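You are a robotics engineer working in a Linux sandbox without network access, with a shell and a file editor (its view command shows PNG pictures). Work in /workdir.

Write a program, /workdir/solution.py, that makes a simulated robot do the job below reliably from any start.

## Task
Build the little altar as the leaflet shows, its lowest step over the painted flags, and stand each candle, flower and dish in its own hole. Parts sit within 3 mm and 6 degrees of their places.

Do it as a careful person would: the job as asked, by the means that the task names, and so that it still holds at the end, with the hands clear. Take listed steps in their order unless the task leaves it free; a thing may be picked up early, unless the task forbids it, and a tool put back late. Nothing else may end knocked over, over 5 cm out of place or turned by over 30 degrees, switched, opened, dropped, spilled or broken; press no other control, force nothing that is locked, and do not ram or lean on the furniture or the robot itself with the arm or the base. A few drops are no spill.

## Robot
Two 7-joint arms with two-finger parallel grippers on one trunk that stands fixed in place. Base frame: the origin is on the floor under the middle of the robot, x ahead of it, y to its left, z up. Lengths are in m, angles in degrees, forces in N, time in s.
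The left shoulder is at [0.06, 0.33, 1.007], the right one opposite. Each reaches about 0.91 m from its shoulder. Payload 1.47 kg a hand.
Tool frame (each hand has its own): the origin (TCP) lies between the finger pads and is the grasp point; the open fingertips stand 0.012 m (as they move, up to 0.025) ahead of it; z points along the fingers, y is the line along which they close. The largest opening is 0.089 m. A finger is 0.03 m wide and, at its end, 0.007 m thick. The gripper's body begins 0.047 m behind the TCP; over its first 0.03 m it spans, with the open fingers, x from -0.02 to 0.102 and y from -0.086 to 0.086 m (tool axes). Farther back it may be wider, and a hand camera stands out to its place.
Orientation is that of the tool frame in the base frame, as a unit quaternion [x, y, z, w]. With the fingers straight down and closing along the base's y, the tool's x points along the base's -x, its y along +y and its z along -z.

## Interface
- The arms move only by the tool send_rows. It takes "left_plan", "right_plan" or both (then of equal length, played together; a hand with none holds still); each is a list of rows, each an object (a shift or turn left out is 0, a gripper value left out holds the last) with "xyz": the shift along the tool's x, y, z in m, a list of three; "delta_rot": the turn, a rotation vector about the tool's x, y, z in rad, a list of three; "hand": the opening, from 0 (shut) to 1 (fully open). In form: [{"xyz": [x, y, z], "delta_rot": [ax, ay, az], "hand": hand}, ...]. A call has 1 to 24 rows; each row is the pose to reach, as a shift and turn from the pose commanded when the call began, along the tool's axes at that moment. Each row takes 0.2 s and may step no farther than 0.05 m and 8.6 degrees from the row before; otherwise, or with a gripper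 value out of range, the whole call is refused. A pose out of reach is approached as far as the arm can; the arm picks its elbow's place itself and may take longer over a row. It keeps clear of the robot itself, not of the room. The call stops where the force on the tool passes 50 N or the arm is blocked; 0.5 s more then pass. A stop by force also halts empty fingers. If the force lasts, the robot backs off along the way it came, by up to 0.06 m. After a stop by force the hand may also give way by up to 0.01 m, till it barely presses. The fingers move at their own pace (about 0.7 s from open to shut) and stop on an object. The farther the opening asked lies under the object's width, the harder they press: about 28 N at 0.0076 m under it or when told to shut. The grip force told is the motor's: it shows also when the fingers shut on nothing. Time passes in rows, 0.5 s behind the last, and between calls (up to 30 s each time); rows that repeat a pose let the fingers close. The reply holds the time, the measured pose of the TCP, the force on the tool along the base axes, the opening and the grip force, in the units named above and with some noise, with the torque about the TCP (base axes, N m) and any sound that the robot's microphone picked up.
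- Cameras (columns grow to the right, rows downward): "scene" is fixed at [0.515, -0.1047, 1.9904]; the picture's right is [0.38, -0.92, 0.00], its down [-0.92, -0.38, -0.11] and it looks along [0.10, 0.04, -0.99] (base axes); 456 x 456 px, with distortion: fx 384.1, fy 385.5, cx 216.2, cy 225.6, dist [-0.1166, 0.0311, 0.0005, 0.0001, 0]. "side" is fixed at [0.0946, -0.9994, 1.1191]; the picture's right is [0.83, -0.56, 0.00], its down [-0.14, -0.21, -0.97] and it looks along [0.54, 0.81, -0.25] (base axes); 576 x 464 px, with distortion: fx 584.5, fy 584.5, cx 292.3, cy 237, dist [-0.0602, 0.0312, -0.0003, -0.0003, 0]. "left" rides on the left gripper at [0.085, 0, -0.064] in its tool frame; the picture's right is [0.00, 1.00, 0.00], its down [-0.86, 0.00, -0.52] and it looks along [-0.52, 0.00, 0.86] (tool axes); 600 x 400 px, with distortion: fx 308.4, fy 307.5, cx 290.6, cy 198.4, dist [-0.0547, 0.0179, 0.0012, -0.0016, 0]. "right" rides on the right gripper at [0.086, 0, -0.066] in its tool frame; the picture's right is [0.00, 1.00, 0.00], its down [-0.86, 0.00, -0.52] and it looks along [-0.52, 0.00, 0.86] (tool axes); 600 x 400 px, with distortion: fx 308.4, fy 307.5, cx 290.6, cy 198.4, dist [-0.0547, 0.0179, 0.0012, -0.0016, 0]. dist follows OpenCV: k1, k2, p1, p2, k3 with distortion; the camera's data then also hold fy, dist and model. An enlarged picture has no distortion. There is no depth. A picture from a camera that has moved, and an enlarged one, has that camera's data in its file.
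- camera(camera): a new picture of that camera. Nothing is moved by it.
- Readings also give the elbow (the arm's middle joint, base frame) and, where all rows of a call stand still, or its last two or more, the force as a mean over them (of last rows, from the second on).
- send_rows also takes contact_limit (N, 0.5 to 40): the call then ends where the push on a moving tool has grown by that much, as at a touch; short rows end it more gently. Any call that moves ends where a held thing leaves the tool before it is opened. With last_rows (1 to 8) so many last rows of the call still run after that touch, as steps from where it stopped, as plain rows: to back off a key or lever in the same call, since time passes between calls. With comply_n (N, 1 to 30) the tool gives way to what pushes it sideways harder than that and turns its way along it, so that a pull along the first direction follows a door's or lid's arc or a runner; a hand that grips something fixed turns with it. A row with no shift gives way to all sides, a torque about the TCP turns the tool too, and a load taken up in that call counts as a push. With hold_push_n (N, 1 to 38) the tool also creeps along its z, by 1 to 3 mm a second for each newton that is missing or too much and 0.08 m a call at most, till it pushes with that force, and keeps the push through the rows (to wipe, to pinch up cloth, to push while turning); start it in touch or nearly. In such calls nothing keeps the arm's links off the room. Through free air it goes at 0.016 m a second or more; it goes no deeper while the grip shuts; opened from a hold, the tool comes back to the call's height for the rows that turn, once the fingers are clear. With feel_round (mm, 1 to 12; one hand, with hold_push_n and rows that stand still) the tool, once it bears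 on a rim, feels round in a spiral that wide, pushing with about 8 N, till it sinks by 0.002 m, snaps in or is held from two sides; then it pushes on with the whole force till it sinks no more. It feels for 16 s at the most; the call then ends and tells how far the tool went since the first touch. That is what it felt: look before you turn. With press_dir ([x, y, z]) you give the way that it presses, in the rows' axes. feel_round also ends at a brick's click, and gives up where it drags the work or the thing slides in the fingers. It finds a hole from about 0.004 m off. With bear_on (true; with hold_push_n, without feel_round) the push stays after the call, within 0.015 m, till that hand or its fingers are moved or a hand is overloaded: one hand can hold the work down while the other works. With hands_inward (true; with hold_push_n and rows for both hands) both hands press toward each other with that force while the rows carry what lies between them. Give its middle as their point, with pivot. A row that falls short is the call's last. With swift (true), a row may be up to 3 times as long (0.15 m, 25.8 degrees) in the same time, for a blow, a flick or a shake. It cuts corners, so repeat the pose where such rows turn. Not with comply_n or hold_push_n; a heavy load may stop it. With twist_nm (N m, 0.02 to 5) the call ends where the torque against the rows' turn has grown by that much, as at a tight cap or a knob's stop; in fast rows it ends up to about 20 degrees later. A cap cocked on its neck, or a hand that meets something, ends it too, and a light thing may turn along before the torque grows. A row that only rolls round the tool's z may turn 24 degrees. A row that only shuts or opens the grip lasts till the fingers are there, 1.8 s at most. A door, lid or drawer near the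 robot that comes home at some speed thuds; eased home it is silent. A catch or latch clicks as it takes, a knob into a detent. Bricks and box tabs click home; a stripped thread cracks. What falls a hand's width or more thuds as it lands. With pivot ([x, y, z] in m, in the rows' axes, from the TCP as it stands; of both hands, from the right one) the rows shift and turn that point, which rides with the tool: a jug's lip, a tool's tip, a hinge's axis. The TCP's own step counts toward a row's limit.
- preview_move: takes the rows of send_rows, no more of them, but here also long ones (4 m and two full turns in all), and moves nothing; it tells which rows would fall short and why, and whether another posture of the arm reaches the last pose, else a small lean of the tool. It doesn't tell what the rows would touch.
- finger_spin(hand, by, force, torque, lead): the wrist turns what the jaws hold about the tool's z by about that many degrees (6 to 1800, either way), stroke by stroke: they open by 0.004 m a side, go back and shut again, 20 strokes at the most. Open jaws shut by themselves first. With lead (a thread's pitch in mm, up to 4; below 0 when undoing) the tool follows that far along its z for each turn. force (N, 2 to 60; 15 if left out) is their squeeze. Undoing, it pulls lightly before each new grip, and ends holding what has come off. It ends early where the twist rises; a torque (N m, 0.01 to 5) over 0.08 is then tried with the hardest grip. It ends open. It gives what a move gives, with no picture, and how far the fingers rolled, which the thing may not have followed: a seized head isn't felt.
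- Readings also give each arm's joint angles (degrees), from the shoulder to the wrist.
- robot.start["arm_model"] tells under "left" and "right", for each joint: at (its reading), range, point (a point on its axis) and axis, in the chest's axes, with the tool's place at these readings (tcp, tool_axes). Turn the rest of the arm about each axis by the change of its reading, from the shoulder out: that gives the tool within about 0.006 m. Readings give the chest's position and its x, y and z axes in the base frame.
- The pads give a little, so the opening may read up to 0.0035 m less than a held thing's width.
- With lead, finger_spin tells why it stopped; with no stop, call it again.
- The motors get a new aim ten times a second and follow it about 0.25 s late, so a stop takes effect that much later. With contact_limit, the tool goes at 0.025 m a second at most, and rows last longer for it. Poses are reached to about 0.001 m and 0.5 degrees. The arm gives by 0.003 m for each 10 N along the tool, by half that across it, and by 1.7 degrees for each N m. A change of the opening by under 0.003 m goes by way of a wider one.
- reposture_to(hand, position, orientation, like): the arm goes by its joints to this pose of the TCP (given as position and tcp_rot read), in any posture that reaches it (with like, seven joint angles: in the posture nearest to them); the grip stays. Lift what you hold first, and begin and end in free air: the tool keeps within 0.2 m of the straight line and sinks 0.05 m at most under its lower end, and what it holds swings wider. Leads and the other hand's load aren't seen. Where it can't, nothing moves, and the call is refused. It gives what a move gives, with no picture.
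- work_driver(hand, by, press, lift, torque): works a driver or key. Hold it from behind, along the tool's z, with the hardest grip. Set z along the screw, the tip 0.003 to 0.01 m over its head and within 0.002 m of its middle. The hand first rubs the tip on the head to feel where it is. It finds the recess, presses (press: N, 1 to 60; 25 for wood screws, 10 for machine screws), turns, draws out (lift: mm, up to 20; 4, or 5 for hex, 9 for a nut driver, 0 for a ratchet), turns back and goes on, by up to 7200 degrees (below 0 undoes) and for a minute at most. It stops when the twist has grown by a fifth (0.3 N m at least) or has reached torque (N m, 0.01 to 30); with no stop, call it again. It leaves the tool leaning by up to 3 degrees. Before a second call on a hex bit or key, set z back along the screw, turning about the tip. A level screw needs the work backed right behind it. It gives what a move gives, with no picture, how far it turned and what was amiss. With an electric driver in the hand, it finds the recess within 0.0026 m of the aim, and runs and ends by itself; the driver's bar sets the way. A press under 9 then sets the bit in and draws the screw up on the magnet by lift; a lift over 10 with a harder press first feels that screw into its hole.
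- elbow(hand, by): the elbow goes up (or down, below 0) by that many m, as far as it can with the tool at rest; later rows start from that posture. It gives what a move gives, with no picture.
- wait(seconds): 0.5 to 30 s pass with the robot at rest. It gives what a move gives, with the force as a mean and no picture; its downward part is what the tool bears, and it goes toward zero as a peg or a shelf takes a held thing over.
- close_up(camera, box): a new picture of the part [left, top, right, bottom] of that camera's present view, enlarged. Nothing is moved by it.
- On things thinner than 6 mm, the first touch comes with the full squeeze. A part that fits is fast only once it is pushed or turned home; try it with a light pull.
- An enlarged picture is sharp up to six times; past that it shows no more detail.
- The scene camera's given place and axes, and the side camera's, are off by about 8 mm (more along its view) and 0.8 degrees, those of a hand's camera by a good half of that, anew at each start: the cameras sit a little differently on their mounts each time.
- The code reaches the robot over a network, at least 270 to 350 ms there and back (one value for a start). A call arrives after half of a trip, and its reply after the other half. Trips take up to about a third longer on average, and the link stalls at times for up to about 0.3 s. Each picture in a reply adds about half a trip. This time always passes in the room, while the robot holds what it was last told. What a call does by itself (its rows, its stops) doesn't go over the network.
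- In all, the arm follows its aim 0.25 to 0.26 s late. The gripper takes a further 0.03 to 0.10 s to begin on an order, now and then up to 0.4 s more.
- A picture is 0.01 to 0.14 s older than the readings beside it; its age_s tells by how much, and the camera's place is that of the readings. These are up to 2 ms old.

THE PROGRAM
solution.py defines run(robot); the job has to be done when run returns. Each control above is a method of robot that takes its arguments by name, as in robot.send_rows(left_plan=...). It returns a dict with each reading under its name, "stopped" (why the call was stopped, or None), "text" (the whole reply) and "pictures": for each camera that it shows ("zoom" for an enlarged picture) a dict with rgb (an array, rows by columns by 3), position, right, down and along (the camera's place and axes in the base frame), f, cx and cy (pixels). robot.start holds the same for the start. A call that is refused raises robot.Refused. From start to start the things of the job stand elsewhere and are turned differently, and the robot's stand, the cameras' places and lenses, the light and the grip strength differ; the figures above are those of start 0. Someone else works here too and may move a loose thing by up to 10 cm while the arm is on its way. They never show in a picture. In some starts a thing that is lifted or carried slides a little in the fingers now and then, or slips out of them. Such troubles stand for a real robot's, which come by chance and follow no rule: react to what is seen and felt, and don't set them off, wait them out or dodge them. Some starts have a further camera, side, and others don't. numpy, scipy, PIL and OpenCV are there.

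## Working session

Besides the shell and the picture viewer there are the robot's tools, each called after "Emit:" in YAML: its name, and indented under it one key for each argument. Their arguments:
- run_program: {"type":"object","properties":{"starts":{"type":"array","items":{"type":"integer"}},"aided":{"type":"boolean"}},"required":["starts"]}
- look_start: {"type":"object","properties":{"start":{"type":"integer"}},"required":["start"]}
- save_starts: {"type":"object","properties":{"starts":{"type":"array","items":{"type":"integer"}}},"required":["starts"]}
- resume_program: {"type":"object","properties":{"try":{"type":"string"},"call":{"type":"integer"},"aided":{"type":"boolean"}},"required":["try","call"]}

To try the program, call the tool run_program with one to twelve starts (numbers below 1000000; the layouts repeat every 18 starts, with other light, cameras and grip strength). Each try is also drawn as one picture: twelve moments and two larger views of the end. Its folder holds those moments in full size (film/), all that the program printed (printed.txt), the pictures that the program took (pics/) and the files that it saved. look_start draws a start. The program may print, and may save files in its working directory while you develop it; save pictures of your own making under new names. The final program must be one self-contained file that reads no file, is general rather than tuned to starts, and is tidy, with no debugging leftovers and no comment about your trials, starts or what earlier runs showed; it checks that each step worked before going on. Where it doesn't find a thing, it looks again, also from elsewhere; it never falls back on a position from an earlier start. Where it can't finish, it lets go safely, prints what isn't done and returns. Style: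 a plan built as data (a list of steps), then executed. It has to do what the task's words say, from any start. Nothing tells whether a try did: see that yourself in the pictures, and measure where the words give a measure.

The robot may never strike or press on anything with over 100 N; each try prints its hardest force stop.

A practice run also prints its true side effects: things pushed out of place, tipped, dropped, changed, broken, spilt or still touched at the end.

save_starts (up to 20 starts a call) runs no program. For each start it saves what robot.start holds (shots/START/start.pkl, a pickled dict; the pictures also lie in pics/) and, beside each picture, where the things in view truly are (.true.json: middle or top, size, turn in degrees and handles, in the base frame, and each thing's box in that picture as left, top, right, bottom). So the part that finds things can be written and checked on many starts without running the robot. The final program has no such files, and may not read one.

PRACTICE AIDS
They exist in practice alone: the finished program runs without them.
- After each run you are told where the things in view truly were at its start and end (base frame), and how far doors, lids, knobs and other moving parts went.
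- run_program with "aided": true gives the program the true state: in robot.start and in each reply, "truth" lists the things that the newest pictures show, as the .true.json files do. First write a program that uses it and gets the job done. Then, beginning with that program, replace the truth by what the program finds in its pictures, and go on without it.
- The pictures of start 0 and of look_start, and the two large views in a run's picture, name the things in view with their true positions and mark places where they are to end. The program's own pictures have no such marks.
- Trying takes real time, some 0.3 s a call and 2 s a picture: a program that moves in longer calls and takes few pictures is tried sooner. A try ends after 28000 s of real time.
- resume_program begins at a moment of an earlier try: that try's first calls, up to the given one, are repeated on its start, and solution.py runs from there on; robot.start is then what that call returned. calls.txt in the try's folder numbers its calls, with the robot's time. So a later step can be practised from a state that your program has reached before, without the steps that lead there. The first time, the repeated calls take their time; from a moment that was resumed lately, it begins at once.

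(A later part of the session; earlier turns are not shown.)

Emit:
run_program:
  starts: [400,401,402,403,404,405,406,407,408,409,410,411]

```text
start 400: the program ran to its end; ended at 1277 s after 618 calls; force stops 0; side effects: none; picture: runs/034_start400/film.png
truly, at the start (base frame, m): altar base middle [0.756, -0.061, 0.751], turned -86.0 degrees; stepped side middle [0.845, -0.272, 0.8], turned -90.0 degrees; stepped side middle [0.845, -0.328, 0.8], turned -90.0 degrees; altar step middle [0.7, 0.156, 0.756], turned -1.0 degrees; altar step middle [0.74, 0.347, 0.756], turned 0.0 degrees; altar step middle [0.723, 0.254, 0.756], turned 3.0 degrees; wooden cross middle [0.695, -0.32, 0.799], turned -90.0 degrees; arch post middle [0.645, -0.27, 0.791], turned -90.0 degrees; potted marigold middle [0.695, -0.27, 0.772], turned -90.0 degrees; altar candle middle [0.645, -0.32, 0.773], turned -90.0 degrees; altar candle middle [0.595, -0.32, 0.773], turned -90.0 degrees; gourd bowl middle [0.558, 0.063, 0.753], turned -84.0 degrees; arch post middle [0.645, -0.37, 0.791], turned -90.0 degrees; potted marigold middle [0.695, -0.37, 0.772], turned -90.0 degrees; altar candle middle [0.595, -0.27, 0.773], turned -90.0 degrees; altar candle middle [0.595, -0.37, 0.773], turned -90.0 degrees
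truly, at the end (base frame, m): altar base middle [0.627, -0.061, 0.751], turned -91.0 degrees; stepped side middle [0.628, 0.039, 0.802], turned -91.0 degrees; stepped side middle [0.625, -0.161, 0.802], turned -91.0 degrees; altar step middle [0.566, -0.06, 0.796], turned -91.0 degrees; altar step middle [0.626, -0.061, 0.826], turned -91.0 degrees; altar step middle [0.687, -0.061, 0.856], turned -91.0 degrees; wooden cross middle [0.687, -0.061, 0.903], turned -90.0 degrees; arch post middle [0.688, 0.056, 0.895], turned -91.0 degrees; potted marigold middle [0.688, -0.001, 0.877], turned -62.0 degrees; altar candle middle [0.625, -0.133, 0.847], turned 8.0 degrees; altar candle middle [0.626, -0.085, 0.847], turned 7.0 degrees; gourd bowl middle [0.567, 0.008, 0.807], turned -113.0 degrees; arch post middle [0.686, -0.179, 0.895], turned -74.0 degrees; potted marigold middle [0.687, -0.121, 0.877], turned -67.0 degrees; altar candle middle [0.627, 0.012, 0.847], turned 6.0 degrees; altar candle middle [0.626, -0.036, 0.847], turned 14.0 degrees
The altar is built.

start 401: the program ran to its end; ended at 1298 s after 621 calls; force stops 0; side effects: none; picture: runs/034_start401/film.png
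truly, at the start (base frame, m): altar base middle [0.775, -0.053, 0.751], turned -78.0 degrees; stepped side middle [0.845, -0.272, 0.8], turned -90.0 degrees; stepped side middle [0.845, -0.328, 0.8], turned -90.0 degrees; altar step middle [0.758, 0.167, 0.756], turned 4.0 degrees; altar step middle [0.76, 0.393, 0.754], turned -4.0 degrees; altar step middle [0.72, 0.299, 0.756], turned -1.0 degrees; wooden cross middle [0.695, -0.32, 0.799], turned -90.0 degrees; arch post middle [0.645, -0.27, 0.791], turned -90.0 degrees; potted marigold middle [0.695, -0.27, 0.772], turned -90.0 degrees; altar candle middle [0.645, -0.32, 0.773], turned -90.0 degrees; altar candle middle [0.595, -0.32, 0.773], turned -90.0 degrees; gourd bowl middle [0.602, 0.009, 0.753], turned -79.0 degrees; arch post middle [0.645, -0.37, 0.791], turned -90.0 degrees; potted marigold middle [0.695, -0.37, 0.772], turned -90.0 degrees; altar candle middle [0.595, -0.27, 0.773], turned -90.0 degrees; altar candle middle [0.595, -0.37, 0.773], turned -90.0 degrees
truly, at the end (base frame, m): altar base middle [0.627, -0.06, 0.751], turned -91.0 degrees; stepped side middle [0.629, 0.04, 0.802], turned -91.0 degrees; stepped side middle [0.626, -0.16, 0.802], turned -91.0 degrees; altar step middle [0.568, -0.06, 0.796], turned -91.0 degrees; altar step middle [0.628, -0.06, 0.826], turned -91.0 degrees; altar step middle [0.688, -0.061, 0.856], turned -91.0 degrees; wooden cross middle [0.687, -0.061, 0.903], turned -91.0 degrees; arch post middle [0.689, 0.057, 0.895], turned -90.0 degrees; potted marigold middle [0.687, -0.121, 0.877], turned -76.0 degrees; altar candle middle [0.627, -0.132, 0.847], turned 10.0 degrees; altar candle middle [0.627, -0.084, 0.847], turned 10.0 degrees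; gourd bowl middle [0.568, 0.008, 0.807], turned -53.0 degrees; arch post middle [0.687, -0.179, 0.895], turned -68.0 degrees; potted marigold middle [0.688, -0.001, 0.877], turned -31.0 degrees; altar candle middle [0.629, 0.012, 0.847], turned -4.0 degrees; altar candle middle [0.629, -0.036, 0.847], turned 16.0 degrees
The altar is built.

start 402: the program ran to its end; ended at 1268 s after 627 calls; force stops 0; side effects: none; picture: runs/034_start402/film.png
truly, at the start (base frame, m): altar base middle [0.796, -0.059, 0.751], turned -74.0 degrees; stepped side middle [0.845, -0.272, 0.8], turned -90.0 degrees; stepped side middle [0.845, -0.328, 0.8], turned -90.0 degrees; altar step middle [0.755, 0.159, 0.756], turned 0.0 degrees; altar step middle [0.74, 0.347, 0.756], turned 0.0 degrees; altar step middle [0.778, 0.248, 0.756], turned -4.0 degrees; wooden cross middle [0.695, -0.32, 0.799], turned -90.0 degrees; arch post middle [0.645, -0.27, 0.791], turned -90.0 degrees; potted marigold middle [0.695, -0.27, 0.772], turned -90.0 degrees; altar candle middle [0.645, -0.32, 0.773], turned -90.0 degrees; altar candle middle [0.595, -0.32, 0.773], turned -90.0 degrees; gourd bowl middle [0.593, 0.06, 0.753], turned -71.0 degrees; arch post middle [0.645, -0.37, 0.791], turned -90.0 degrees; potted marigold middle [0.695, -0.37, 0.772], turned -90.0 degrees; altar candle middle [0.595, -0.27, 0.773], turned -90.0 degrees; altar candle middle [0.595, -0.37, 0.773], turned -90.0 degrees
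truly, at the end (base frame, m): altar base middle [0.627, -0.063, 0.751], turned -91.0 degrees; stepped side middle [0.626, -0.163, 0.802], turned -91.0 degrees; stepped side middle [0.628, 0.037, 0.802], turned -91.0 degrees; altar step middle [0.568, -0.062, 0.796], turned -91.0 degrees; altar step middle [0.628, -0.063, 0.826], turned -90.0 degrees; altar step middle [0.687, -0.064, 0.856], turned -91.0 degrees; wooden cross middle [0.687, -0.063, 0.903], turned -90.0 degrees; arch post middle [0.688, 0.054, 0.895], turned -91.0 degrees; potted marigold middle [0.688, -0.004, 0.877], turned -157.0 degrees; altar candle middle [0.627, -0.134, 0.847], turned -11.0 degrees; altar candle middle [0.628, -0.038, 0.847], turned 9.0 degrees; gourd bowl middle [0.569, 0.006, 0.807], turned -106.0 degrees; arch post middle [0.686, -0.181, 0.895], turned -72.0 degrees; potted marigold middle [0.686, -0.124, 0.877], turned -53.0 degrees; altar candle middle [0.628, 0.01, 0.847], turned 1.0 degrees; altar candle middle [0.628, -0.087, 0.847], turned 9.0 degrees
The altar is built.

start 403: the program ran to its end; ended at 1365 s after 641 calls; force stops 0; side effects: none; picture: runs/034_start403/film.png
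truly, at the start (base frame, m): altar base middle [0.745, -0.062, 0.751], turned -92.0 degrees; stepped side middle [0.845, -0.272, 0.8], turned -90.0 degrees; stepped side middle [0.845, -0.328, 0.8], turned -90.0 degrees; altar step middle [0.744, 0.166, 0.756], turned 5.0 degrees; altar step middle [0.705, 0.368, 0.756], turned -1.0 degrees; altar step middle [0.755, 0.258, 0.756], turned 0.0 degrees; wooden cross middle [0.695, -0.32, 0.799], turned -90.0 degrees; arch post middle [0.645, -0.27, 0.791], turned -90.0 degrees; potted marigold middle [0.695, -0.27, 0.772], turned -90.0 degrees; altar candle middle [0.645, -0.32, 0.773], turned -90.0 degrees; altar candle middle [0.595, -0.32, 0.773], turned -90.0 degrees; gourd bowl middle [0.574, 0.074, 0.753], turned -88.0 degrees; arch post middle [0.645, -0.37, 0.791], turned -90.0 degrees; potted marigold middle [0.695, -0.37, 0.772], turned -90.0 degrees; altar candle middle [0.595, -0.27, 0.773], turned -90.0 degrees; altar candle middle [0.595, -0.37, 0.773], turned -90.0 degrees
truly, at the end (base frame, m): altar base middle [0.628, -0.056, 0.751], turned -91.0 degrees; stepped side middle [0.629, 0.044, 0.802], turned -91.0 degrees; stepped side middle [0.627, -0.156, 0.802], turned -91.0 degrees; altar step middle [0.568, -0.055, 0.796], turned -91.0 degrees; altar step middle [0.628, -0.056, 0.826], turned -91.0 degrees; altar step middle [0.687, -0.057, 0.856], turned -91.0 degrees; wooden cross middle [0.688, -0.057, 0.903], turned -90.0 degrees; arch post middle [0.689, 0.061, 0.895], turned -89.0 degrees; potted marigold middle [0.688, 0.003, 0.877], turned -36.0 degrees; altar candle middle [0.627, -0.128, 0.847], turned 11.0 degrees; altar candle middle [0.628, -0.031, 0.847], turned 12.0 degrees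; gourd bowl middle [0.57, 0.012, 0.807], turned -117.0 degrees; arch post middle [0.686, -0.175, 0.895], turned -74.0 degrees; potted marigold middle [0.686, -0.117, 0.877], turned -61.0 degrees; altar candle middle [0.629, 0.016, 0.847], turned -7.0 degrees; altar candle middle [0.627, -0.08, 0.847], turned 11.0 degrees
The altar is built.

start 404: the program ran to its end; ended at 1395 s after 685 calls; force stops 0; side effects: none; picture: runs/034_start404/film.png
truly, at the start (base frame, m): altar base middle [0.742, -0.051, 0.751], turned -92.0 degrees; stepped side middle [0.845, -0.272, 0.8], turned -90.0 degrees; stepped side middle [0.845, -0.328, 0.8], turned -90.0 degrees; altar step middle [0.719, 0.174, 0.756], turned 2.0 degrees; altar step middle [0.758, 0.364, 0.756], turned -1.0 degrees; altar step middle [0.686, 0.281, 0.756], turned 1.0 degrees; wooden cross middle [0.695, -0.32, 0.799], turned -90.0 degrees; arch post middle [0.645, -0.27, 0.791], turned -90.0 degrees; potted marigold middle [0.695, -0.27, 0.772], turned -90.0 degrees; altar candle middle [0.645, -0.32, 0.773], turned -90.0 degrees; altar candle middle [0.595, -0.32, 0.773], turned -90.0 degrees; gourd bowl middle [0.576, 0.095, 0.753], turned -76.0 degrees; arch post middle [0.645, -0.37, 0.791], turned -90.0 degrees; potted marigold middle [0.695, -0.37, 0.772], turned -90.0 degrees; altar candle middle [0.595, -0.27, 0.773], turned -90.0 degrees; altar candle middle [0.595, -0.37, 0.773], turned -90.0 degrees
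truly, at the end (base frame, m): altar base middle [0.628, -0.051, 0.751], turned -91.0 degrees; stepped side middle [0.629, 0.049, 0.802], turned -91.0 degrees; stepped side middle [0.626, -0.151, 0.802], turned -91.0 degrees; altar step middle [0.568, -0.05, 0.796], turned -90.0 degrees; altar step middle [0.627, -0.05, 0.826], turned -91.0 degrees; altar step middle [0.688, -0.052, 0.856], turned -91.0 degrees; wooden cross middle [0.688, -0.051, 0.903], turned -91.0 degrees; arch post middle [0.69, 0.066, 0.895], turned -87.0 degrees; potted marigold middle [0.687, -0.111, 0.877], turned -69.0 degrees; altar candle middle [0.626, -0.122, 0.847], turned 8.0 degrees; altar candle middle [0.628, -0.026, 0.847], turned 11.0 degrees; gourd bowl middle [0.568, 0.017, 0.807], turned -120.0 degrees; arch post middle [0.686, -0.17, 0.895], turned -73.0 degrees; potted marigold middle [0.689, 0.009, 0.877], turned -30.0 degrees; altar candle middle [0.628, 0.022, 0.847], turned 6.0 degrees; altar candle middle [0.627, -0.075, 0.847], turned 16.0 degrees
Trouble in the step mount: the wood side slipped out of the fingers
Trouble in the step mount: the pink step slipped out of the fingers
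The altar is built.

start 405: the program ran to its end; ended at 1353 s after 637 calls; force stops 0; side effects: none; picture: runs/034_start405/film.png
truly, at the start (base frame, m): altar base middle [0.79, -0.072, 0.751], turned -94.0 degrees; stepped side middle [0.845, -0.272, 0.8], turned -90.0 degrees; stepped side middle [0.845, -0.328, 0.8], turned -90.0 degrees; altar step middle [0.685, 0.164, 0.754], turned -2.0 degrees; altar step middle [0.737, 0.369, 0.756], turned 1.0 degrees; altar step middle [0.702, 0.254, 0.756], turned -4.0 degrees; wooden cross middle [0.695, -0.32, 0.799], turned -90.0 degrees; arch post middle [0.645, -0.27, 0.791], turned -90.0 degrees; potted marigold middle [0.695, -0.27, 0.772], turned -90.0 degrees; altar candle middle [0.645, -0.32, 0.773], turned -90.0 degrees; altar candle middle [0.595, -0.32, 0.773], turned -90.0 degrees; gourd bowl middle [0.601, 0.089, 0.753], turned -76.0 degrees; arch post middle [0.645, -0.37, 0.791], turned -90.0 degrees; potted marigold middle [0.695, -0.37, 0.772], turned -90.0 degrees; altar candle middle [0.595, -0.27, 0.773], turned -90.0 degrees; altar candle middle [0.595, -0.37, 0.773], turned -90.0 degrees
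truly, at the end (base frame, m): altar base middle [0.626, -0.062, 0.751], turned -91.0 degrees; stepped side middle [0.628, 0.038, 0.802], turned -91.0 degrees; stepped side middle [0.625, -0.162, 0.802], turned -91.0 degrees; altar step middle [0.566, -0.061, 0.796], turned -91.0 degrees; altar step middle [0.627, -0.062, 0.826], turned -91.0 degrees; altar step middle [0.687, -0.063, 0.856], turned -91.0 degrees; wooden cross middle [0.687, -0.063, 0.903], turned -91.0 degrees; arch post middle [0.689, 0.055, 0.895], turned -86.0 degrees; potted marigold middle [0.688, -0.003, 0.877], turned -160.0 degrees; altar candle middle [0.626, -0.133, 0.847], turned -13.0 degrees; altar candle middle [0.628, -0.037, 0.847], turned 0.0 degrees; gourd bowl middle [0.568, 0.007, 0.807], turned -110.0 degrees; arch post middle [0.684, -0.18, 0.895], turned -73.0 degrees; potted marigold middle [0.686, -0.123, 0.877], turned -70.0 degrees; altar candle middle [0.628, 0.01, 0.847], turned -2.0 degrees; altar candle middle [0.627, -0.086, 0.847], turned 16.0 degrees
Trouble in the step mount: the red pot isn't where it was
The altar is built.

start 406: the program ran to its end; ended at 1299 s after 636 calls; force stops 0; side effects: none; picture: runs/034_start406/film.png
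truly, at the start (base frame, m): altar base middle [0.785, -0.04, 0.751], turned -75.0 degrees; stepped side middle [0.845, -0.272, 0.8], turned -90.0 degrees; stepped side middle [0.845, -0.328, 0.8], turned -90.0 degrees; altar step middle [0.74, 0.173, 0.756], turned 0.0 degrees; altar step middle [0.745, 0.373, 0.756], turned 0.0 degrees; altar step middle [0.705, 0.267, 0.756], turned -2.0 degrees; wooden cross middle [0.695, -0.32, 0.799], turned -90.0 degrees; arch post middle [0.645, -0.27, 0.791], turned -90.0 degrees; potted marigold middle [0.695, -0.27, 0.772], turned -90.0 degrees; altar candle middle [0.645, -0.32, 0.773], turned -90.0 degrees; altar candle middle [0.595, -0.32, 0.773], turned -90.0 degrees; gourd bowl middle [0.568, 0.025, 0.753], turned -85.0 degrees; arch post middle [0.645, -0.37, 0.791], turned -90.0 degrees; potted marigold middle [0.695, -0.37, 0.772], turned -90.0 degrees; altar candle middle [0.595, -0.27, 0.773], turned -90.0 degrees; altar candle middle [0.595, -0.37, 0.773], turned -90.0 degrees
truly, at the end (base frame, m): altar base middle [0.626, -0.06, 0.751], turned -91.0 degrees; stepped side middle [0.625, -0.16, 0.802], turned -90.0 degrees; stepped side middle [0.627, 0.04, 0.802], turned -91.0 degrees; altar step middle [0.566, -0.06, 0.796], turned -91.0 degrees; altar step middle [0.626, -0.06, 0.826], turned -91.0 degrees; altar step middle [0.685, -0.061, 0.856], turned -91.0 degrees; wooden cross middle [0.685, -0.061, 0.903], turned -91.0 degrees; arch post middle [0.687, 0.057, 0.895], turned -87.0 degrees; potted marigold middle [0.686, 0.0, 0.877], turned -57.0 degrees; altar candle middle [0.625, -0.132, 0.847], turned -2.0 degrees; altar candle middle [0.627, -0.036, 0.847], turned 7.0 degrees; gourd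 bowl middle [0.567, 0.008, 0.807], turned -107.0 degrees; arch post middle [0.684, -0.178, 0.895], turned -74.0 degrees; potted marigold middle [0.684, -0.121, 0.877], turned -73.0 degrees; altar candle middle [0.628, 0.011, 0.847], turned -5.0 degrees; altar candle middle [0.626, -0.084, 0.847], turned 14.0 degrees
The altar is built.

start 407: the program ran to its end; ended at 1302 s after 626 calls; force stops 0; side effects: none; picture: runs/034_start407/film.png
truly, at the start (base frame, m): altar base middle [0.742, -0.088, 0.751], turned -91.0 degrees; stepped side middle [0.845, -0.272, 0.8], turned -90.0 degrees; stepped side middle [0.845, -0.328, 0.8], turned -90.0 degrees; altar step middle [0.735, 0.17, 0.756], turned -1.0 degrees; altar step middle [0.761, 0.374, 0.756], turned 3.0 degrees; altar step middle [0.687, 0.249, 0.756], turned 0.0 degrees; wooden cross middle [0.695, -0.32, 0.799], turned -90.0 degrees; arch post middle [0.645, -0.27, 0.791], turned -90.0 degrees; potted marigold middle [0.695, -0.27, 0.772], turned -90.0 degrees; altar candle middle [0.645, -0.32, 0.773], turned -90.0 degrees; altar candle middle [0.595, -0.32, 0.773], turned -90.0 degrees; gourd bowl middle [0.571, 0.011, 0.753], turned -106.0 degrees; arch post middle [0.645, -0.37, 0.791], turned -90.0 degrees; potted marigold middle [0.695, -0.37, 0.772], turned -90.0 degrees; altar candle middle [0.595, -0.27, 0.773], turned -90.0 degrees; altar candle middle [0.595, -0.37, 0.773], turned -90.0 degrees
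truly, at the end (base frame, m): altar base middle [0.628, -0.06, 0.751], turned -91.0 degrees; stepped side middle [0.629, 0.041, 0.802], turned -91.0 degrees; stepped side middle [0.626, -0.159, 0.802], turned -91.0 degrees; altar step middle [0.568, -0.058, 0.796], turned -91.0 degrees; altar step middle [0.628, -0.06, 0.826], turned -91.0 degrees; altar step middle [0.688, -0.06, 0.856], turned -91.0 degrees; wooden cross middle [0.688, -0.06, 0.903], turned -91.0 degrees; arch post middle [0.69, 0.057, 0.895], turned -89.0 degrees; potted marigold middle [0.689, 0.0, 0.877], turned -53.0 degrees; altar candle middle [0.627, -0.132, 0.847], turned 6.0 degrees; altar candle middle [0.629, -0.035, 0.847], turned 9.0 degrees; gourd bowl middle [0.568, 0.009, 0.807], turned -146.0 degrees; arch post middle [0.686, -0.178, 0.895], turned -75.0 degrees; potted marigold middle [0.687, -0.121, 0.877], turned -64.0 degrees; altar candle middle [0.628, 0.012, 0.847], turned -1.0 degrees; altar candle middle [0.628, -0.084, 0.847], turned 12.0 degrees
The altar is built.

start 408: the program ran to its end; ended at 1279 s after 617 calls; force stops 0; side effects: none; picture: runs/034_start408/film.png
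truly, at the start (base frame, m): altar base middle [0.79, -0.064, 0.751], turned -95.0 degrees; stepped side middle [0.845, -0.272, 0.8], turned -90.0 degrees; stepped side middle [0.845, -0.328, 0.8], turned -90.0 degrees; altar step middle [0.741, 0.164, 0.756], turned 2.0 degrees; altar step middle [0.666, 0.378, 0.756], turned -6.0 degrees; altar step middle [0.698, 0.281, 0.756], turned 3.0 degrees; wooden cross middle [0.695, -0.32, 0.799], turned -90.0 degrees; arch post middle [0.645, -0.27, 0.791], turned -90.0 degrees; potted marigold middle [0.695, -0.27, 0.772], turned -90.0 degrees; altar candle middle [0.645, -0.32, 0.773], turned -90.0 degrees; altar candle middle [0.595, -0.32, 0.773], turned -90.0 degrees; gourd bowl middle [0.608, 0.044, 0.753], turned -84.0 degrees; arch post middle [0.645, -0.37, 0.791], turned -90.0 degrees; potted marigold middle [0.695, -0.37, 0.772], turned -90.0 degrees; altar candle middle [0.595, -0.27, 0.773], turned -90.0 degrees; altar candle middle [0.595, -0.37, 0.773], turned -90.0 degrees
truly, at the end (base frame, m): altar base middle [0.627, -0.061, 0.751], turned -91.0 degrees; stepped side middle [0.629, 0.039, 0.802], turned -91.0 degrees; stepped side middle [0.625, -0.161, 0.802], turned -91.0 degrees; altar step middle [0.567, -0.06, 0.796], turned -91.0 degrees; altar step middle [0.627, -0.061, 0.826], turned -91.0 degrees; altar step middle [0.687, -0.062, 0.856], turned -91.0 degrees; wooden cross middle [0.686, -0.062, 0.903], turned -91.0 degrees; arch post middle [0.688, 0.056, 0.895], turned -79.0 degrees; potted marigold middle [0.688, -0.002, 0.877], turned -58.0 degrees; altar candle middle [0.626, -0.133, 0.847], turned 10.0 degrees; altar candle middle [0.628, -0.037, 0.847], turned 11.0 degrees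; gourd bowl middle [0.567, -0.128, 0.807], turned -96.0 degrees; arch post middle [0.685, -0.18, 0.895], turned -79.0 degrees; potted marigold middle [0.685, -0.122, 0.877], turned -63.0 degrees; altar candle middle [0.629, 0.01, 0.847], turned -4.0 degrees; altar candle middle [0.627, -0.085, 0.847], turned 15.0 degrees
The altar is built.

start 409: the program ran to its end; ended at 1345 s after 653 calls; force stops 0; side effects: none; picture: runs/034_start409/film.png
truly, at the start (base frame, m): altar base middle [0.759, -0.037, 0.751], turned -90.0 degrees; stepped side middle [0.845, -0.272, 0.8], turned -90.0 degrees; stepped side middle [0.845, -0.328, 0.8], turned -90.0 degrees; altar step middle [0.702, 0.164, 0.756], turned 4.0 degrees; altar step middle [0.737, 0.391, 0.754], turned 5.0 degrees; altar step middle [0.701, 0.266, 0.756], turned 0.0 degrees; wooden cross middle [0.695, -0.32, 0.799], turned -90.0 degrees; arch post middle [0.645, -0.27, 0.791], turned -90.0 degrees; potted marigold middle [0.695, -0.27, 0.772], turned -90.0 degrees; altar candle middle [0.645, -0.32, 0.773], turned -90.0 degrees; altar candle middle [0.595, -0.32, 0.773], turned -90.0 degrees; gourd bowl middle [0.61, 0.059, 0.753], turned -83.0 degrees; arch post middle [0.645, -0.37, 0.791], turned -90.0 degrees; potted marigold middle [0.695, -0.37, 0.772], turned -90.0 degrees; altar candle middle [0.595, -0.27, 0.773], turned -90.0 degrees; altar candle middle [0.595, -0.37, 0.773], turned -90.0 degrees
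truly, at the end (base frame, m): altar base middle [0.625, -0.074, 0.751], turned -91.0 degrees; stepped side middle [0.626, 0.026, 0.802], turned -91.0 degrees; stepped side middle [0.624, -0.174, 0.802], turned -91.0 degrees; altar step middle [0.565, -0.074, 0.796], turned -91.0 degrees; altar step middle [0.625, -0.074, 0.826], turned -91.0 degrees; altar step middle [0.685, -0.075, 0.856], turned -91.0 degrees; wooden cross middle [0.686, -0.075, 0.903], turned -90.0 degrees; arch post middle [0.686, 0.043, 0.895], turned -78.0 degrees; potted marigold middle [0.686, -0.015, 0.877], turned -150.0 degrees; altar candle middle [0.625, -0.002, 0.847], turned -20.0 degrees; altar candle middle [0.625, -0.05, 0.847], turned 13.0 degrees; gourd bowl middle [0.564, -0.142, 0.807], turned -111.0 degrees; arch post middle [0.685, -0.193, 0.895], turned -79.0 degrees; potted marigold middle [0.685, -0.135, 0.877], turned -66.0 degrees; altar candle middle [0.623, -0.146, 0.847], turned 8.0 degrees; altar candle middle [0.624, -0.098, 0.847], turned 15.0 degrees
Trouble in the step draw_base: the cream bowl isn't where it was
The altar is built.

start 410: the program ran to its end; ended at 1271 s after 627 calls; force stops 0; side effects: none; picture: runs/034_start410/film.png
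truly, at the start (base frame, m): altar base middle [0.772, -0.058, 0.751], turned -77.0 degrees; stepped side middle [0.845, -0.272, 0.8], turned -90.0 degrees; stepped side middle [0.845, -0.328, 0.8], turned -90.0 degrees; altar step middle [0.719, 0.17, 0.756], turned 1.0 degrees; altar step middle [0.736, 0.343, 0.756], turned 0.0 degrees; altar step middle [0.72, 0.263, 0.756], turned 2.0 degrees; wooden cross middle [0.695, -0.32, 0.799], turned -90.0 degrees; arch post middle [0.645, -0.27, 0.791], turned -90.0 degrees; potted marigold middle [0.695, -0.27, 0.772], turned -90.0 degrees; altar candle middle [0.645, -0.32, 0.773], turned -90.0 degrees; altar candle middle [0.595, -0.32, 0.773], turned -90.0 degrees; gourd bowl middle [0.588, -0.004, 0.753], turned -91.0 degrees; arch post middle [0.645, -0.37, 0.791], turned -90.0 degrees; potted marigold middle [0.695, -0.37, 0.772], turned -90.0 degrees; altar candle middle [0.595, -0.27, 0.773], turned -90.0 degrees; altar candle middle [0.595, -0.37, 0.773], turned -90.0 degrees
truly, at the end (base frame, m): altar base middle [0.627, -0.061, 0.751], turned -91.0 degrees; stepped side middle [0.629, 0.039, 0.802], turned -91.0 degrees; stepped side middle [0.627, -0.161, 0.802], turned -90.0 degrees; altar step middle [0.568, -0.061, 0.796], turned -90.0 degrees; altar step middle [0.628, -0.061, 0.826], turned -90.0 degrees; altar step middle [0.688, -0.062, 0.856], turned -90.0 degrees; wooden cross middle [0.687, -0.061, 0.903], turned -90.0 degrees; arch post middle [0.688, 0.057, 0.895], turned -80.0 degrees; potted marigold middle [0.688, -0.002, 0.877], turned -57.0 degrees; altar candle middle [0.628, -0.133, 0.847], turned 7.0 degrees; altar candle middle [0.628, -0.084, 0.847], turned 8.0 degrees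; gourd bowl middle [0.568, 0.007, 0.807], turned -124.0 degrees; arch post middle [0.687, -0.18, 0.895], turned -73.0 degrees; potted marigold middle [0.687, -0.122, 0.877], turned -67.0 degrees; altar candle middle [0.628, 0.012, 0.847], turned 0.0 degrees; altar candle middle [0.628, -0.036, 0.847], turned 13.0 degrees
The altar is built.

start 411: the program ran to its end; ended at 1319 s after 632 calls; force stops 0; side effects: none; picture: runs/034_start411/film.png
truly, at the start (base frame, m): altar base middle [0.789, -0.062, 0.751], turned -70.0 degrees; stepped side middle [0.845, -0.272, 0.8], turned -90.0 degrees; stepped side middle [0.845, -0.328, 0.8], turned -90.0 degrees; altar step middle [0.741, 0.161, 0.756], turned 1.0 degrees; altar step middle [0.74, 0.393, 0.754], turned -1.0 degrees; altar step middle [0.758, 0.268, 0.756], turned 0.0 degrees; wooden cross middle [0.695, -0.32, 0.799], turned -90.0 degrees; arch post middle [0.645, -0.27, 0.791], turned -90.0 degrees; potted marigold middle [0.695, -0.27, 0.772], turned -90.0 degrees; altar candle middle [0.645, -0.32, 0.773], turned -90.0 degrees; altar candle middle [0.595, -0.32, 0.773], turned -90.0 degrees; gourd bowl middle [0.585, 0.071, 0.753], turned -76.0 degrees; arch post middle [0.645, -0.37, 0.791], turned -90.0 degrees; potted marigold middle [0.695, -0.37, 0.772], turned -90.0 degrees; altar candle middle [0.595, -0.27, 0.773], turned -90.0 degrees; altar candle middle [0.595, -0.37, 0.773], turned -90.0 degrees
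truly, at the end (base frame, m): altar base middle [0.629, -0.058, 0.751], turned -91.0 degrees; stepped side middle [0.628, -0.158, 0.802], turned -91.0 degrees; stepped side middle [0.63, 0.042, 0.802], turned -91.0 degrees; altar step middle [0.569, -0.058, 0.796], turned -91.0 degrees; altar step middle [0.629, -0.058, 0.826], turned -91.0 degrees; altar step middle [0.689, -0.058, 0.856], turned -91.0 degrees; wooden cross middle [0.688, -0.058, 0.903], turned -91.0 degrees; arch post middle [0.69, 0.06, 0.895], turned -90.0 degrees; potted marigold middle [0.689, 0.002, 0.877], turned -49.0 degrees; altar candle middle [0.629, -0.13, 0.847], turned 4.0 degrees; altar candle middle [0.63, -0.033, 0.847], turned 11.0 degrees; gourd bowl middle [0.567, -0.126, 0.807], turned -111.0 degrees; arch post middle [0.688, -0.176, 0.895], turned -73.0 degrees; potted marigold middle [0.688, -0.118, 0.877], turned -62.0 degrees; altar candle middle [0.63, 0.014, 0.847], turned -6.0 degrees; altar candle middle [0.629, -0.082, 0.847], turned 11.0 degrees
The altar is built.
```

```bash
cd /workdir && cmp solution.py cand_034.py && echo same && cp solution.py final_034.py; cat /tmp/fin.py; cat /tmp/m2.py; python3 /tmp/fin.py 034 -1; ls runs/034 | head -30
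```

```text
same
import cv2,glob,os,sys,numpy as np
D=sorted(glob.glob(f'/workdir/runs/{sys.argv[1]}_start*'),key=lambda d:int(d.split('start')[1]))
k=int(sys.argv[2]); I=[]
for d in D:
    f=sorted(glob.glob(d+'/pics/*_zoom.png'),key=lambda f:int(os.path.basename(f).split('_')[0]))[k]
    im=cv2.resize(cv2.imread(f),(480,320),interpolation=cv2.INTER_AREA); im=(255*(im/255)**.75).astype(np.uint8)
    cv2.putText(im,d.split('start')[1],(5,22),0,.8,(0,255,255),2); I.append(im)
while len(I)%3: I.append(I[0]*0)
cv2.imwrite('/workdir/v/a.png',np.vstack([np.hstack(I[i:i+3]) for i in range(0,len(I),3)]))
import numpy as np
D={170:"628 -51 630 49 627 -151 569 -49 629 -50 688 -52 689 -52 686 -170 689 8 628 -122 629 -26 568 -117 691 66 687 -112 630 22 629 -74",
171:"627 -58 628 42 625 -158 566 -57 626 -58 686 -60 686 -60 688 58 685 -119 625 -130 627 -34 567 11 684 -178 687 1 628 14 626 -82",
172:"627 -60 626 -160 628 40 567 -60 627 -60 687 -60 686 -61 688 57 687 -1 626 -132 628 -36 566 -128 685 -178 686 -120 629 12 627 -84",
173:"627 -61 628 39 625 -161 567 -60 627 -61 687 -62 686 -61 689 56 688 -2 627 11 627 -37 568 8 684 -179 686 -122 626 -133 626 -85",
174:"628 -59 629 41 626 -159 567 -58 627 -60 687 -60 687 -60 690 57 688 0 626 -132 628 -36 567 -126 684 -178 686 -121 628 12 627 -83",
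175:"627 -76 628 24 625 -176 566 -76 626 -77 686 -77 686 -77 688 42 688 -16 627 -4 627 -52 565 -143 685 -194 686 -136 626 -149 626 -101",
176:"627 -69 629 31 626 -169 568 -69 627 -69 688 -70 688 -70 689 48 688 -10 628 3 627 -93 568 -1 686 -188 686 -130 627 -141 628 -46",
177:"627 -60 626 -160 628 40 567 -59 627 -59 687 -60 687 -60 689 58 688 0 626 -132 627 -35 567 -128 686 -178 686 -120 628 13 627 -84",
178:"627 -59 626 -159 629 41 568 -58 628 -59 688 -60 688 -59 689 58 688 1 627 -131 628 -35 569 10 686 -177 686 -120 629 13 628 -83",
179:"630 -60 628 -160 631 40 569 -59 629 -60 689 -61 689 -61 688 -178 690 -1 628 -133 630 -36 568 -127 691 58 688 -121 630 12 628 -84",
180:"629 -59 631 41 627 -159 570 -59 629 -59 690 -61 690 -61 692 57 691 -1 628 -131 630 -35 572 9 688 -179 689 -120 631 13 629 -83",
181:"629 -60 627 -160 630 40 569 -59 629 -60 689 -61 689 -60 687 -179 688 -120 628 -132 629 -35 570 9 690 58 690 -1 630 13 629 -84"}
S=np.array([(0,100),(0,-100),(-60,0),(0,0),(60,0),(60,60),(60,-60),(60,118),(60,-118),(0,24),(0,-24),(0,72),(0,-72),(-60,68),(-60,-68)])
for k,v in D.items():
    p=np.array(v.split(),float).reshape(-1,2); d=p[1]-p[2]; d*=np.sign(d[1]); a=np.arctan2(-d[0],d[1])
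    q=(p[1:]-p[0])@np.array([[np.cos(a),-np.sin(a)],[np.sin(a),np.cos(a)]])
    print(k,'worst %.1f mm'%np.linalg.norm(q[:,None]-S,axis=2).min(1).max())ls: cannot access 'runs/034': No such file or directory
```

View /workdir/v/a.png

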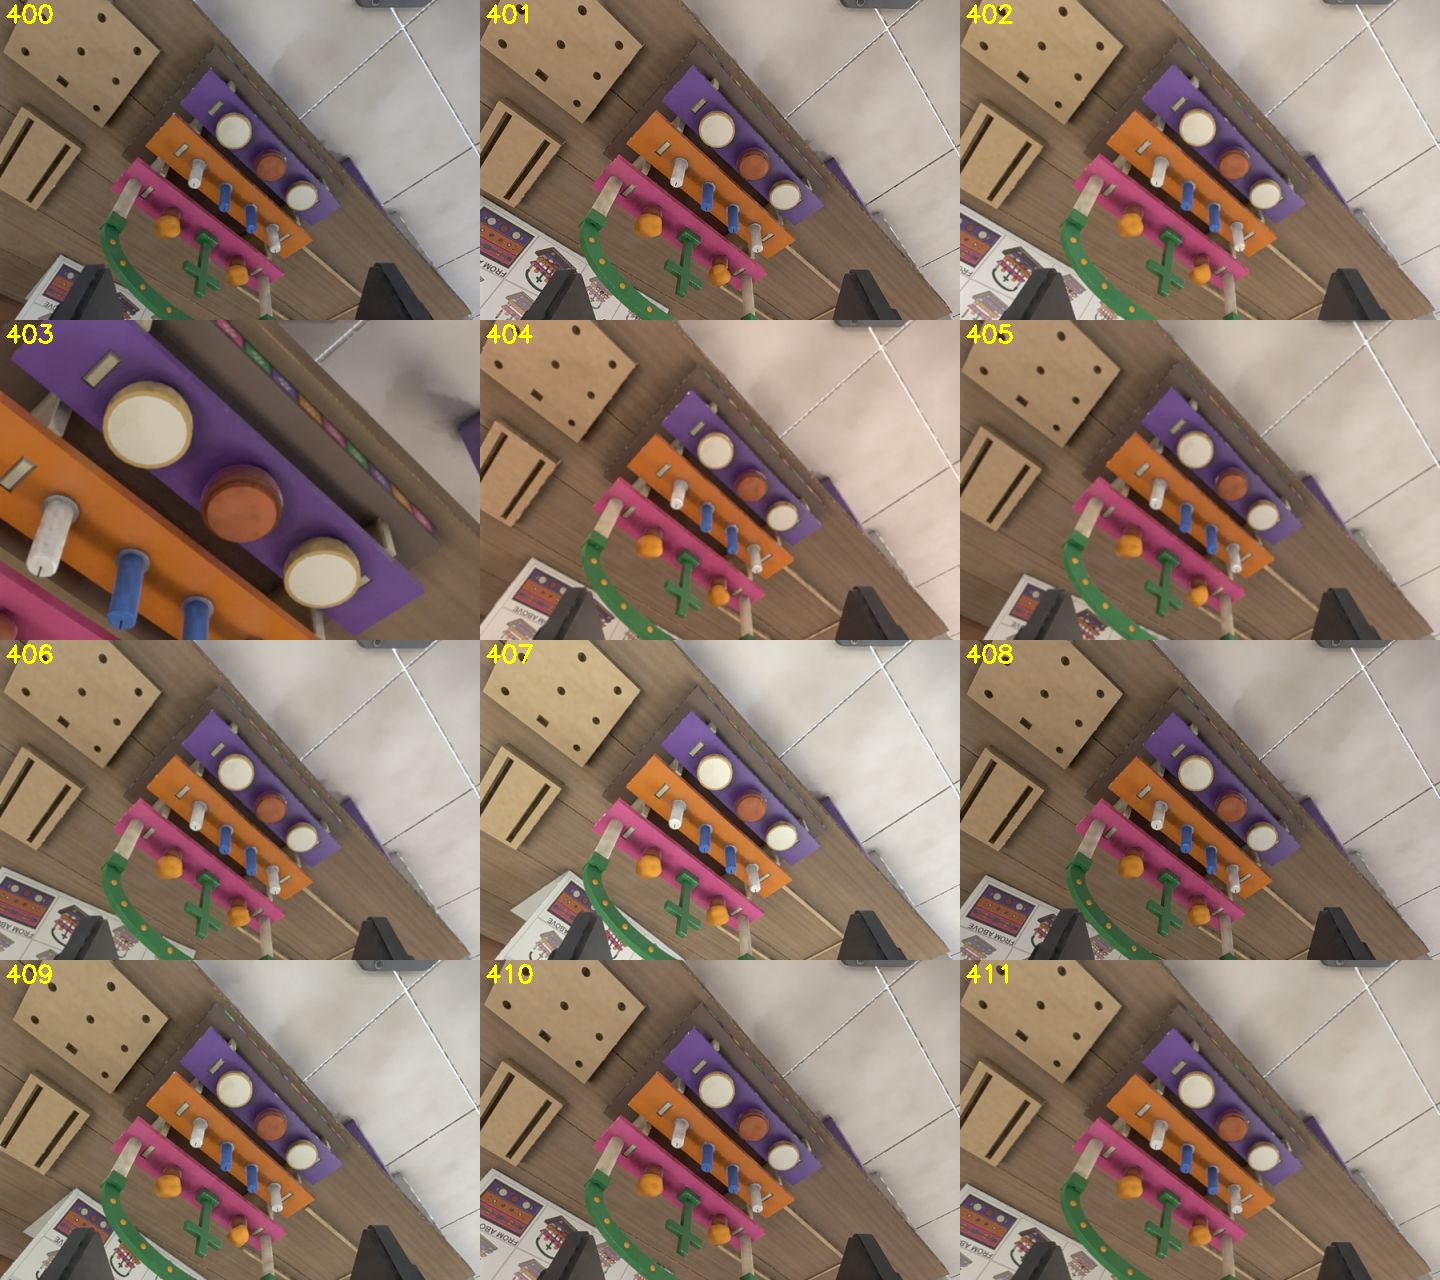

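```bash
cd /workdir && ls -d runs/034*; ls runs/034_start400; tail -n 30 runs/034_start404/printed.txt; echo; grep -h -i -E "slip|drop|isn't|again|not " runs/034_start4*/printed.txt
```

```text
runs/034_start400
runs/034_start401
runs/034_start402
runs/034_start403
runs/034_start404
runs/034_start405
runs/034_start406
runs/034_start407
runs/034_start408
runs/034_start409
runs/034_start410
runs/034_start411
calls.txt
film
film.png
pics
printed.txt
solution.py
Trouble in the step mount: the wood side slipped out of the fingers
Trouble in the step mount: the pink step slipped out of the fingers
The altar is built.

Trouble in the step mount: the wood side slipped out of the fingers
Trouble in the step mount: the pink step slipped out of the fingers
Trouble in the step mount: the red pot isn't where it was
Trouble in the step draw_base: the cream bowl isn't where it was
```

```bash
cd /workdir && ls runs/034_start403/pics/*_zoom.png | sort -t/ -k4 -n | tail -5; cat runs/034_start403/printed.txt; ls runs/034_start403/film; for d in runs/034_start4*; do cmp $d/solution.py solution.py || echo diff $d; done; python3 - <<'E'
import cv2,glob,os,numpy as np
f=sorted(glob.glob('/workdir/runs/034_start403/pics/*_zoom.png'),key=lambda f:int(os.path.basename(f).split('_')[0]))[-4:]
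I=[cv2.resize(cv2.imread(x),(720,480),interpolation=cv2.INTER_AREA) for x in f]
cv2.imwrite('/workdir/v/b.png',np.vstack([np.hstack(I[:2]),np.hstack(I[2:])]))
E
```

```text
runs/034_start403/pics/682_zoom.png
runs/034_start403/pics/686_zoom.png
runs/034_start403/pics/690_zoom.png
runs/034_start403/pics/693_zoom.png
runs/034_start403/pics/697_zoom.png
The altar is built.
00_0s.png
01_37s.png
02_75s.png
03_153s.png
04_223s.png
05_309s.png
06_478s.png
07_655s.png
08_864s.png
09_1014s.png
10_1183s.png
11_1365s.png
```

View /workdir/v/b.png

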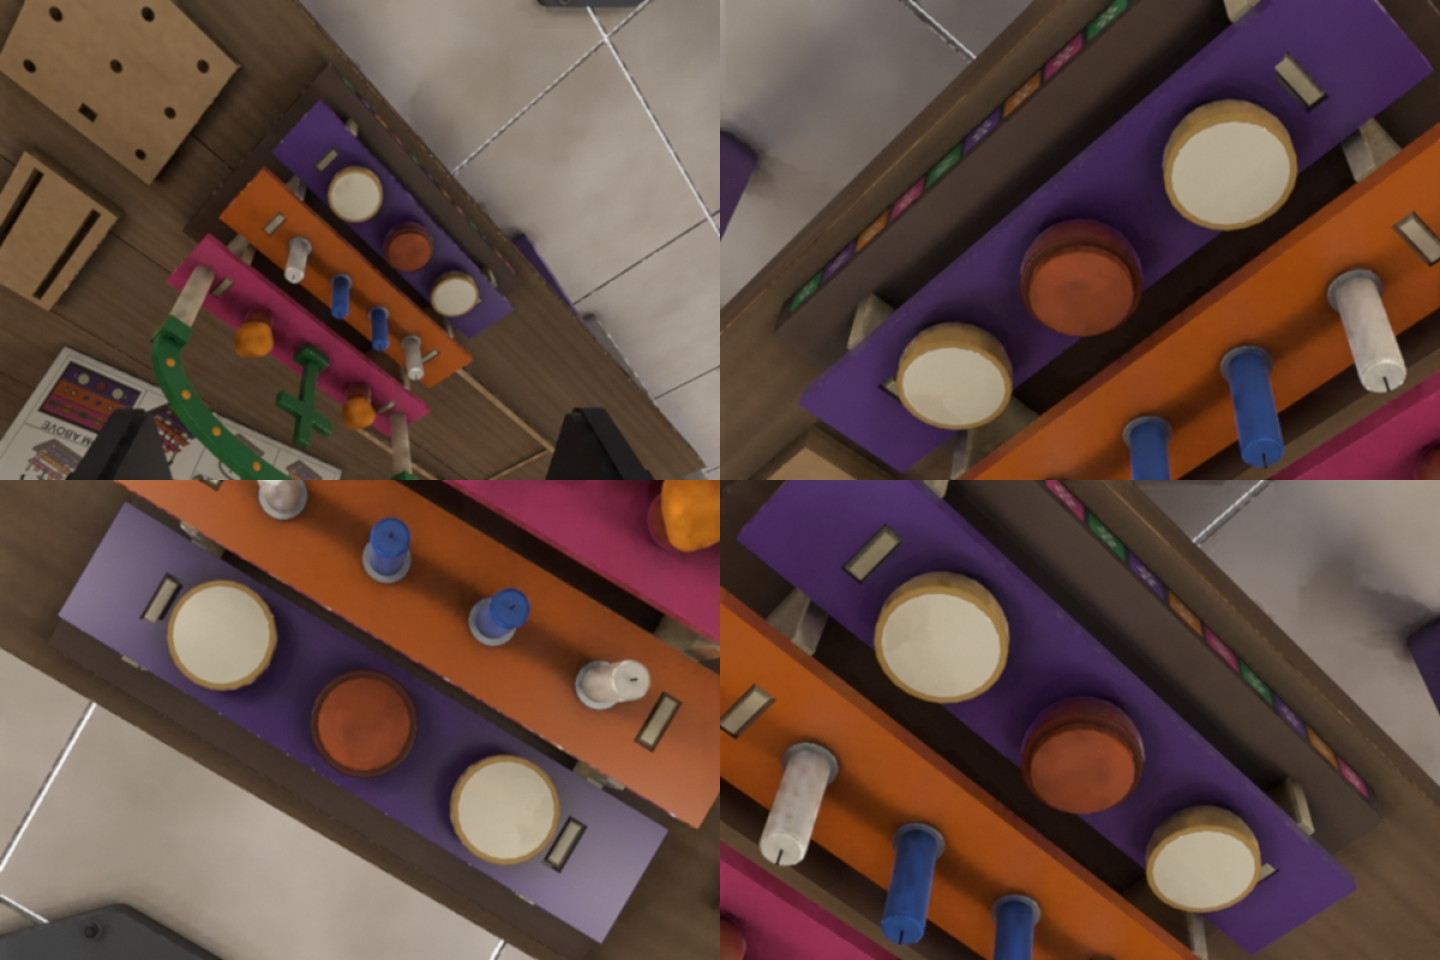

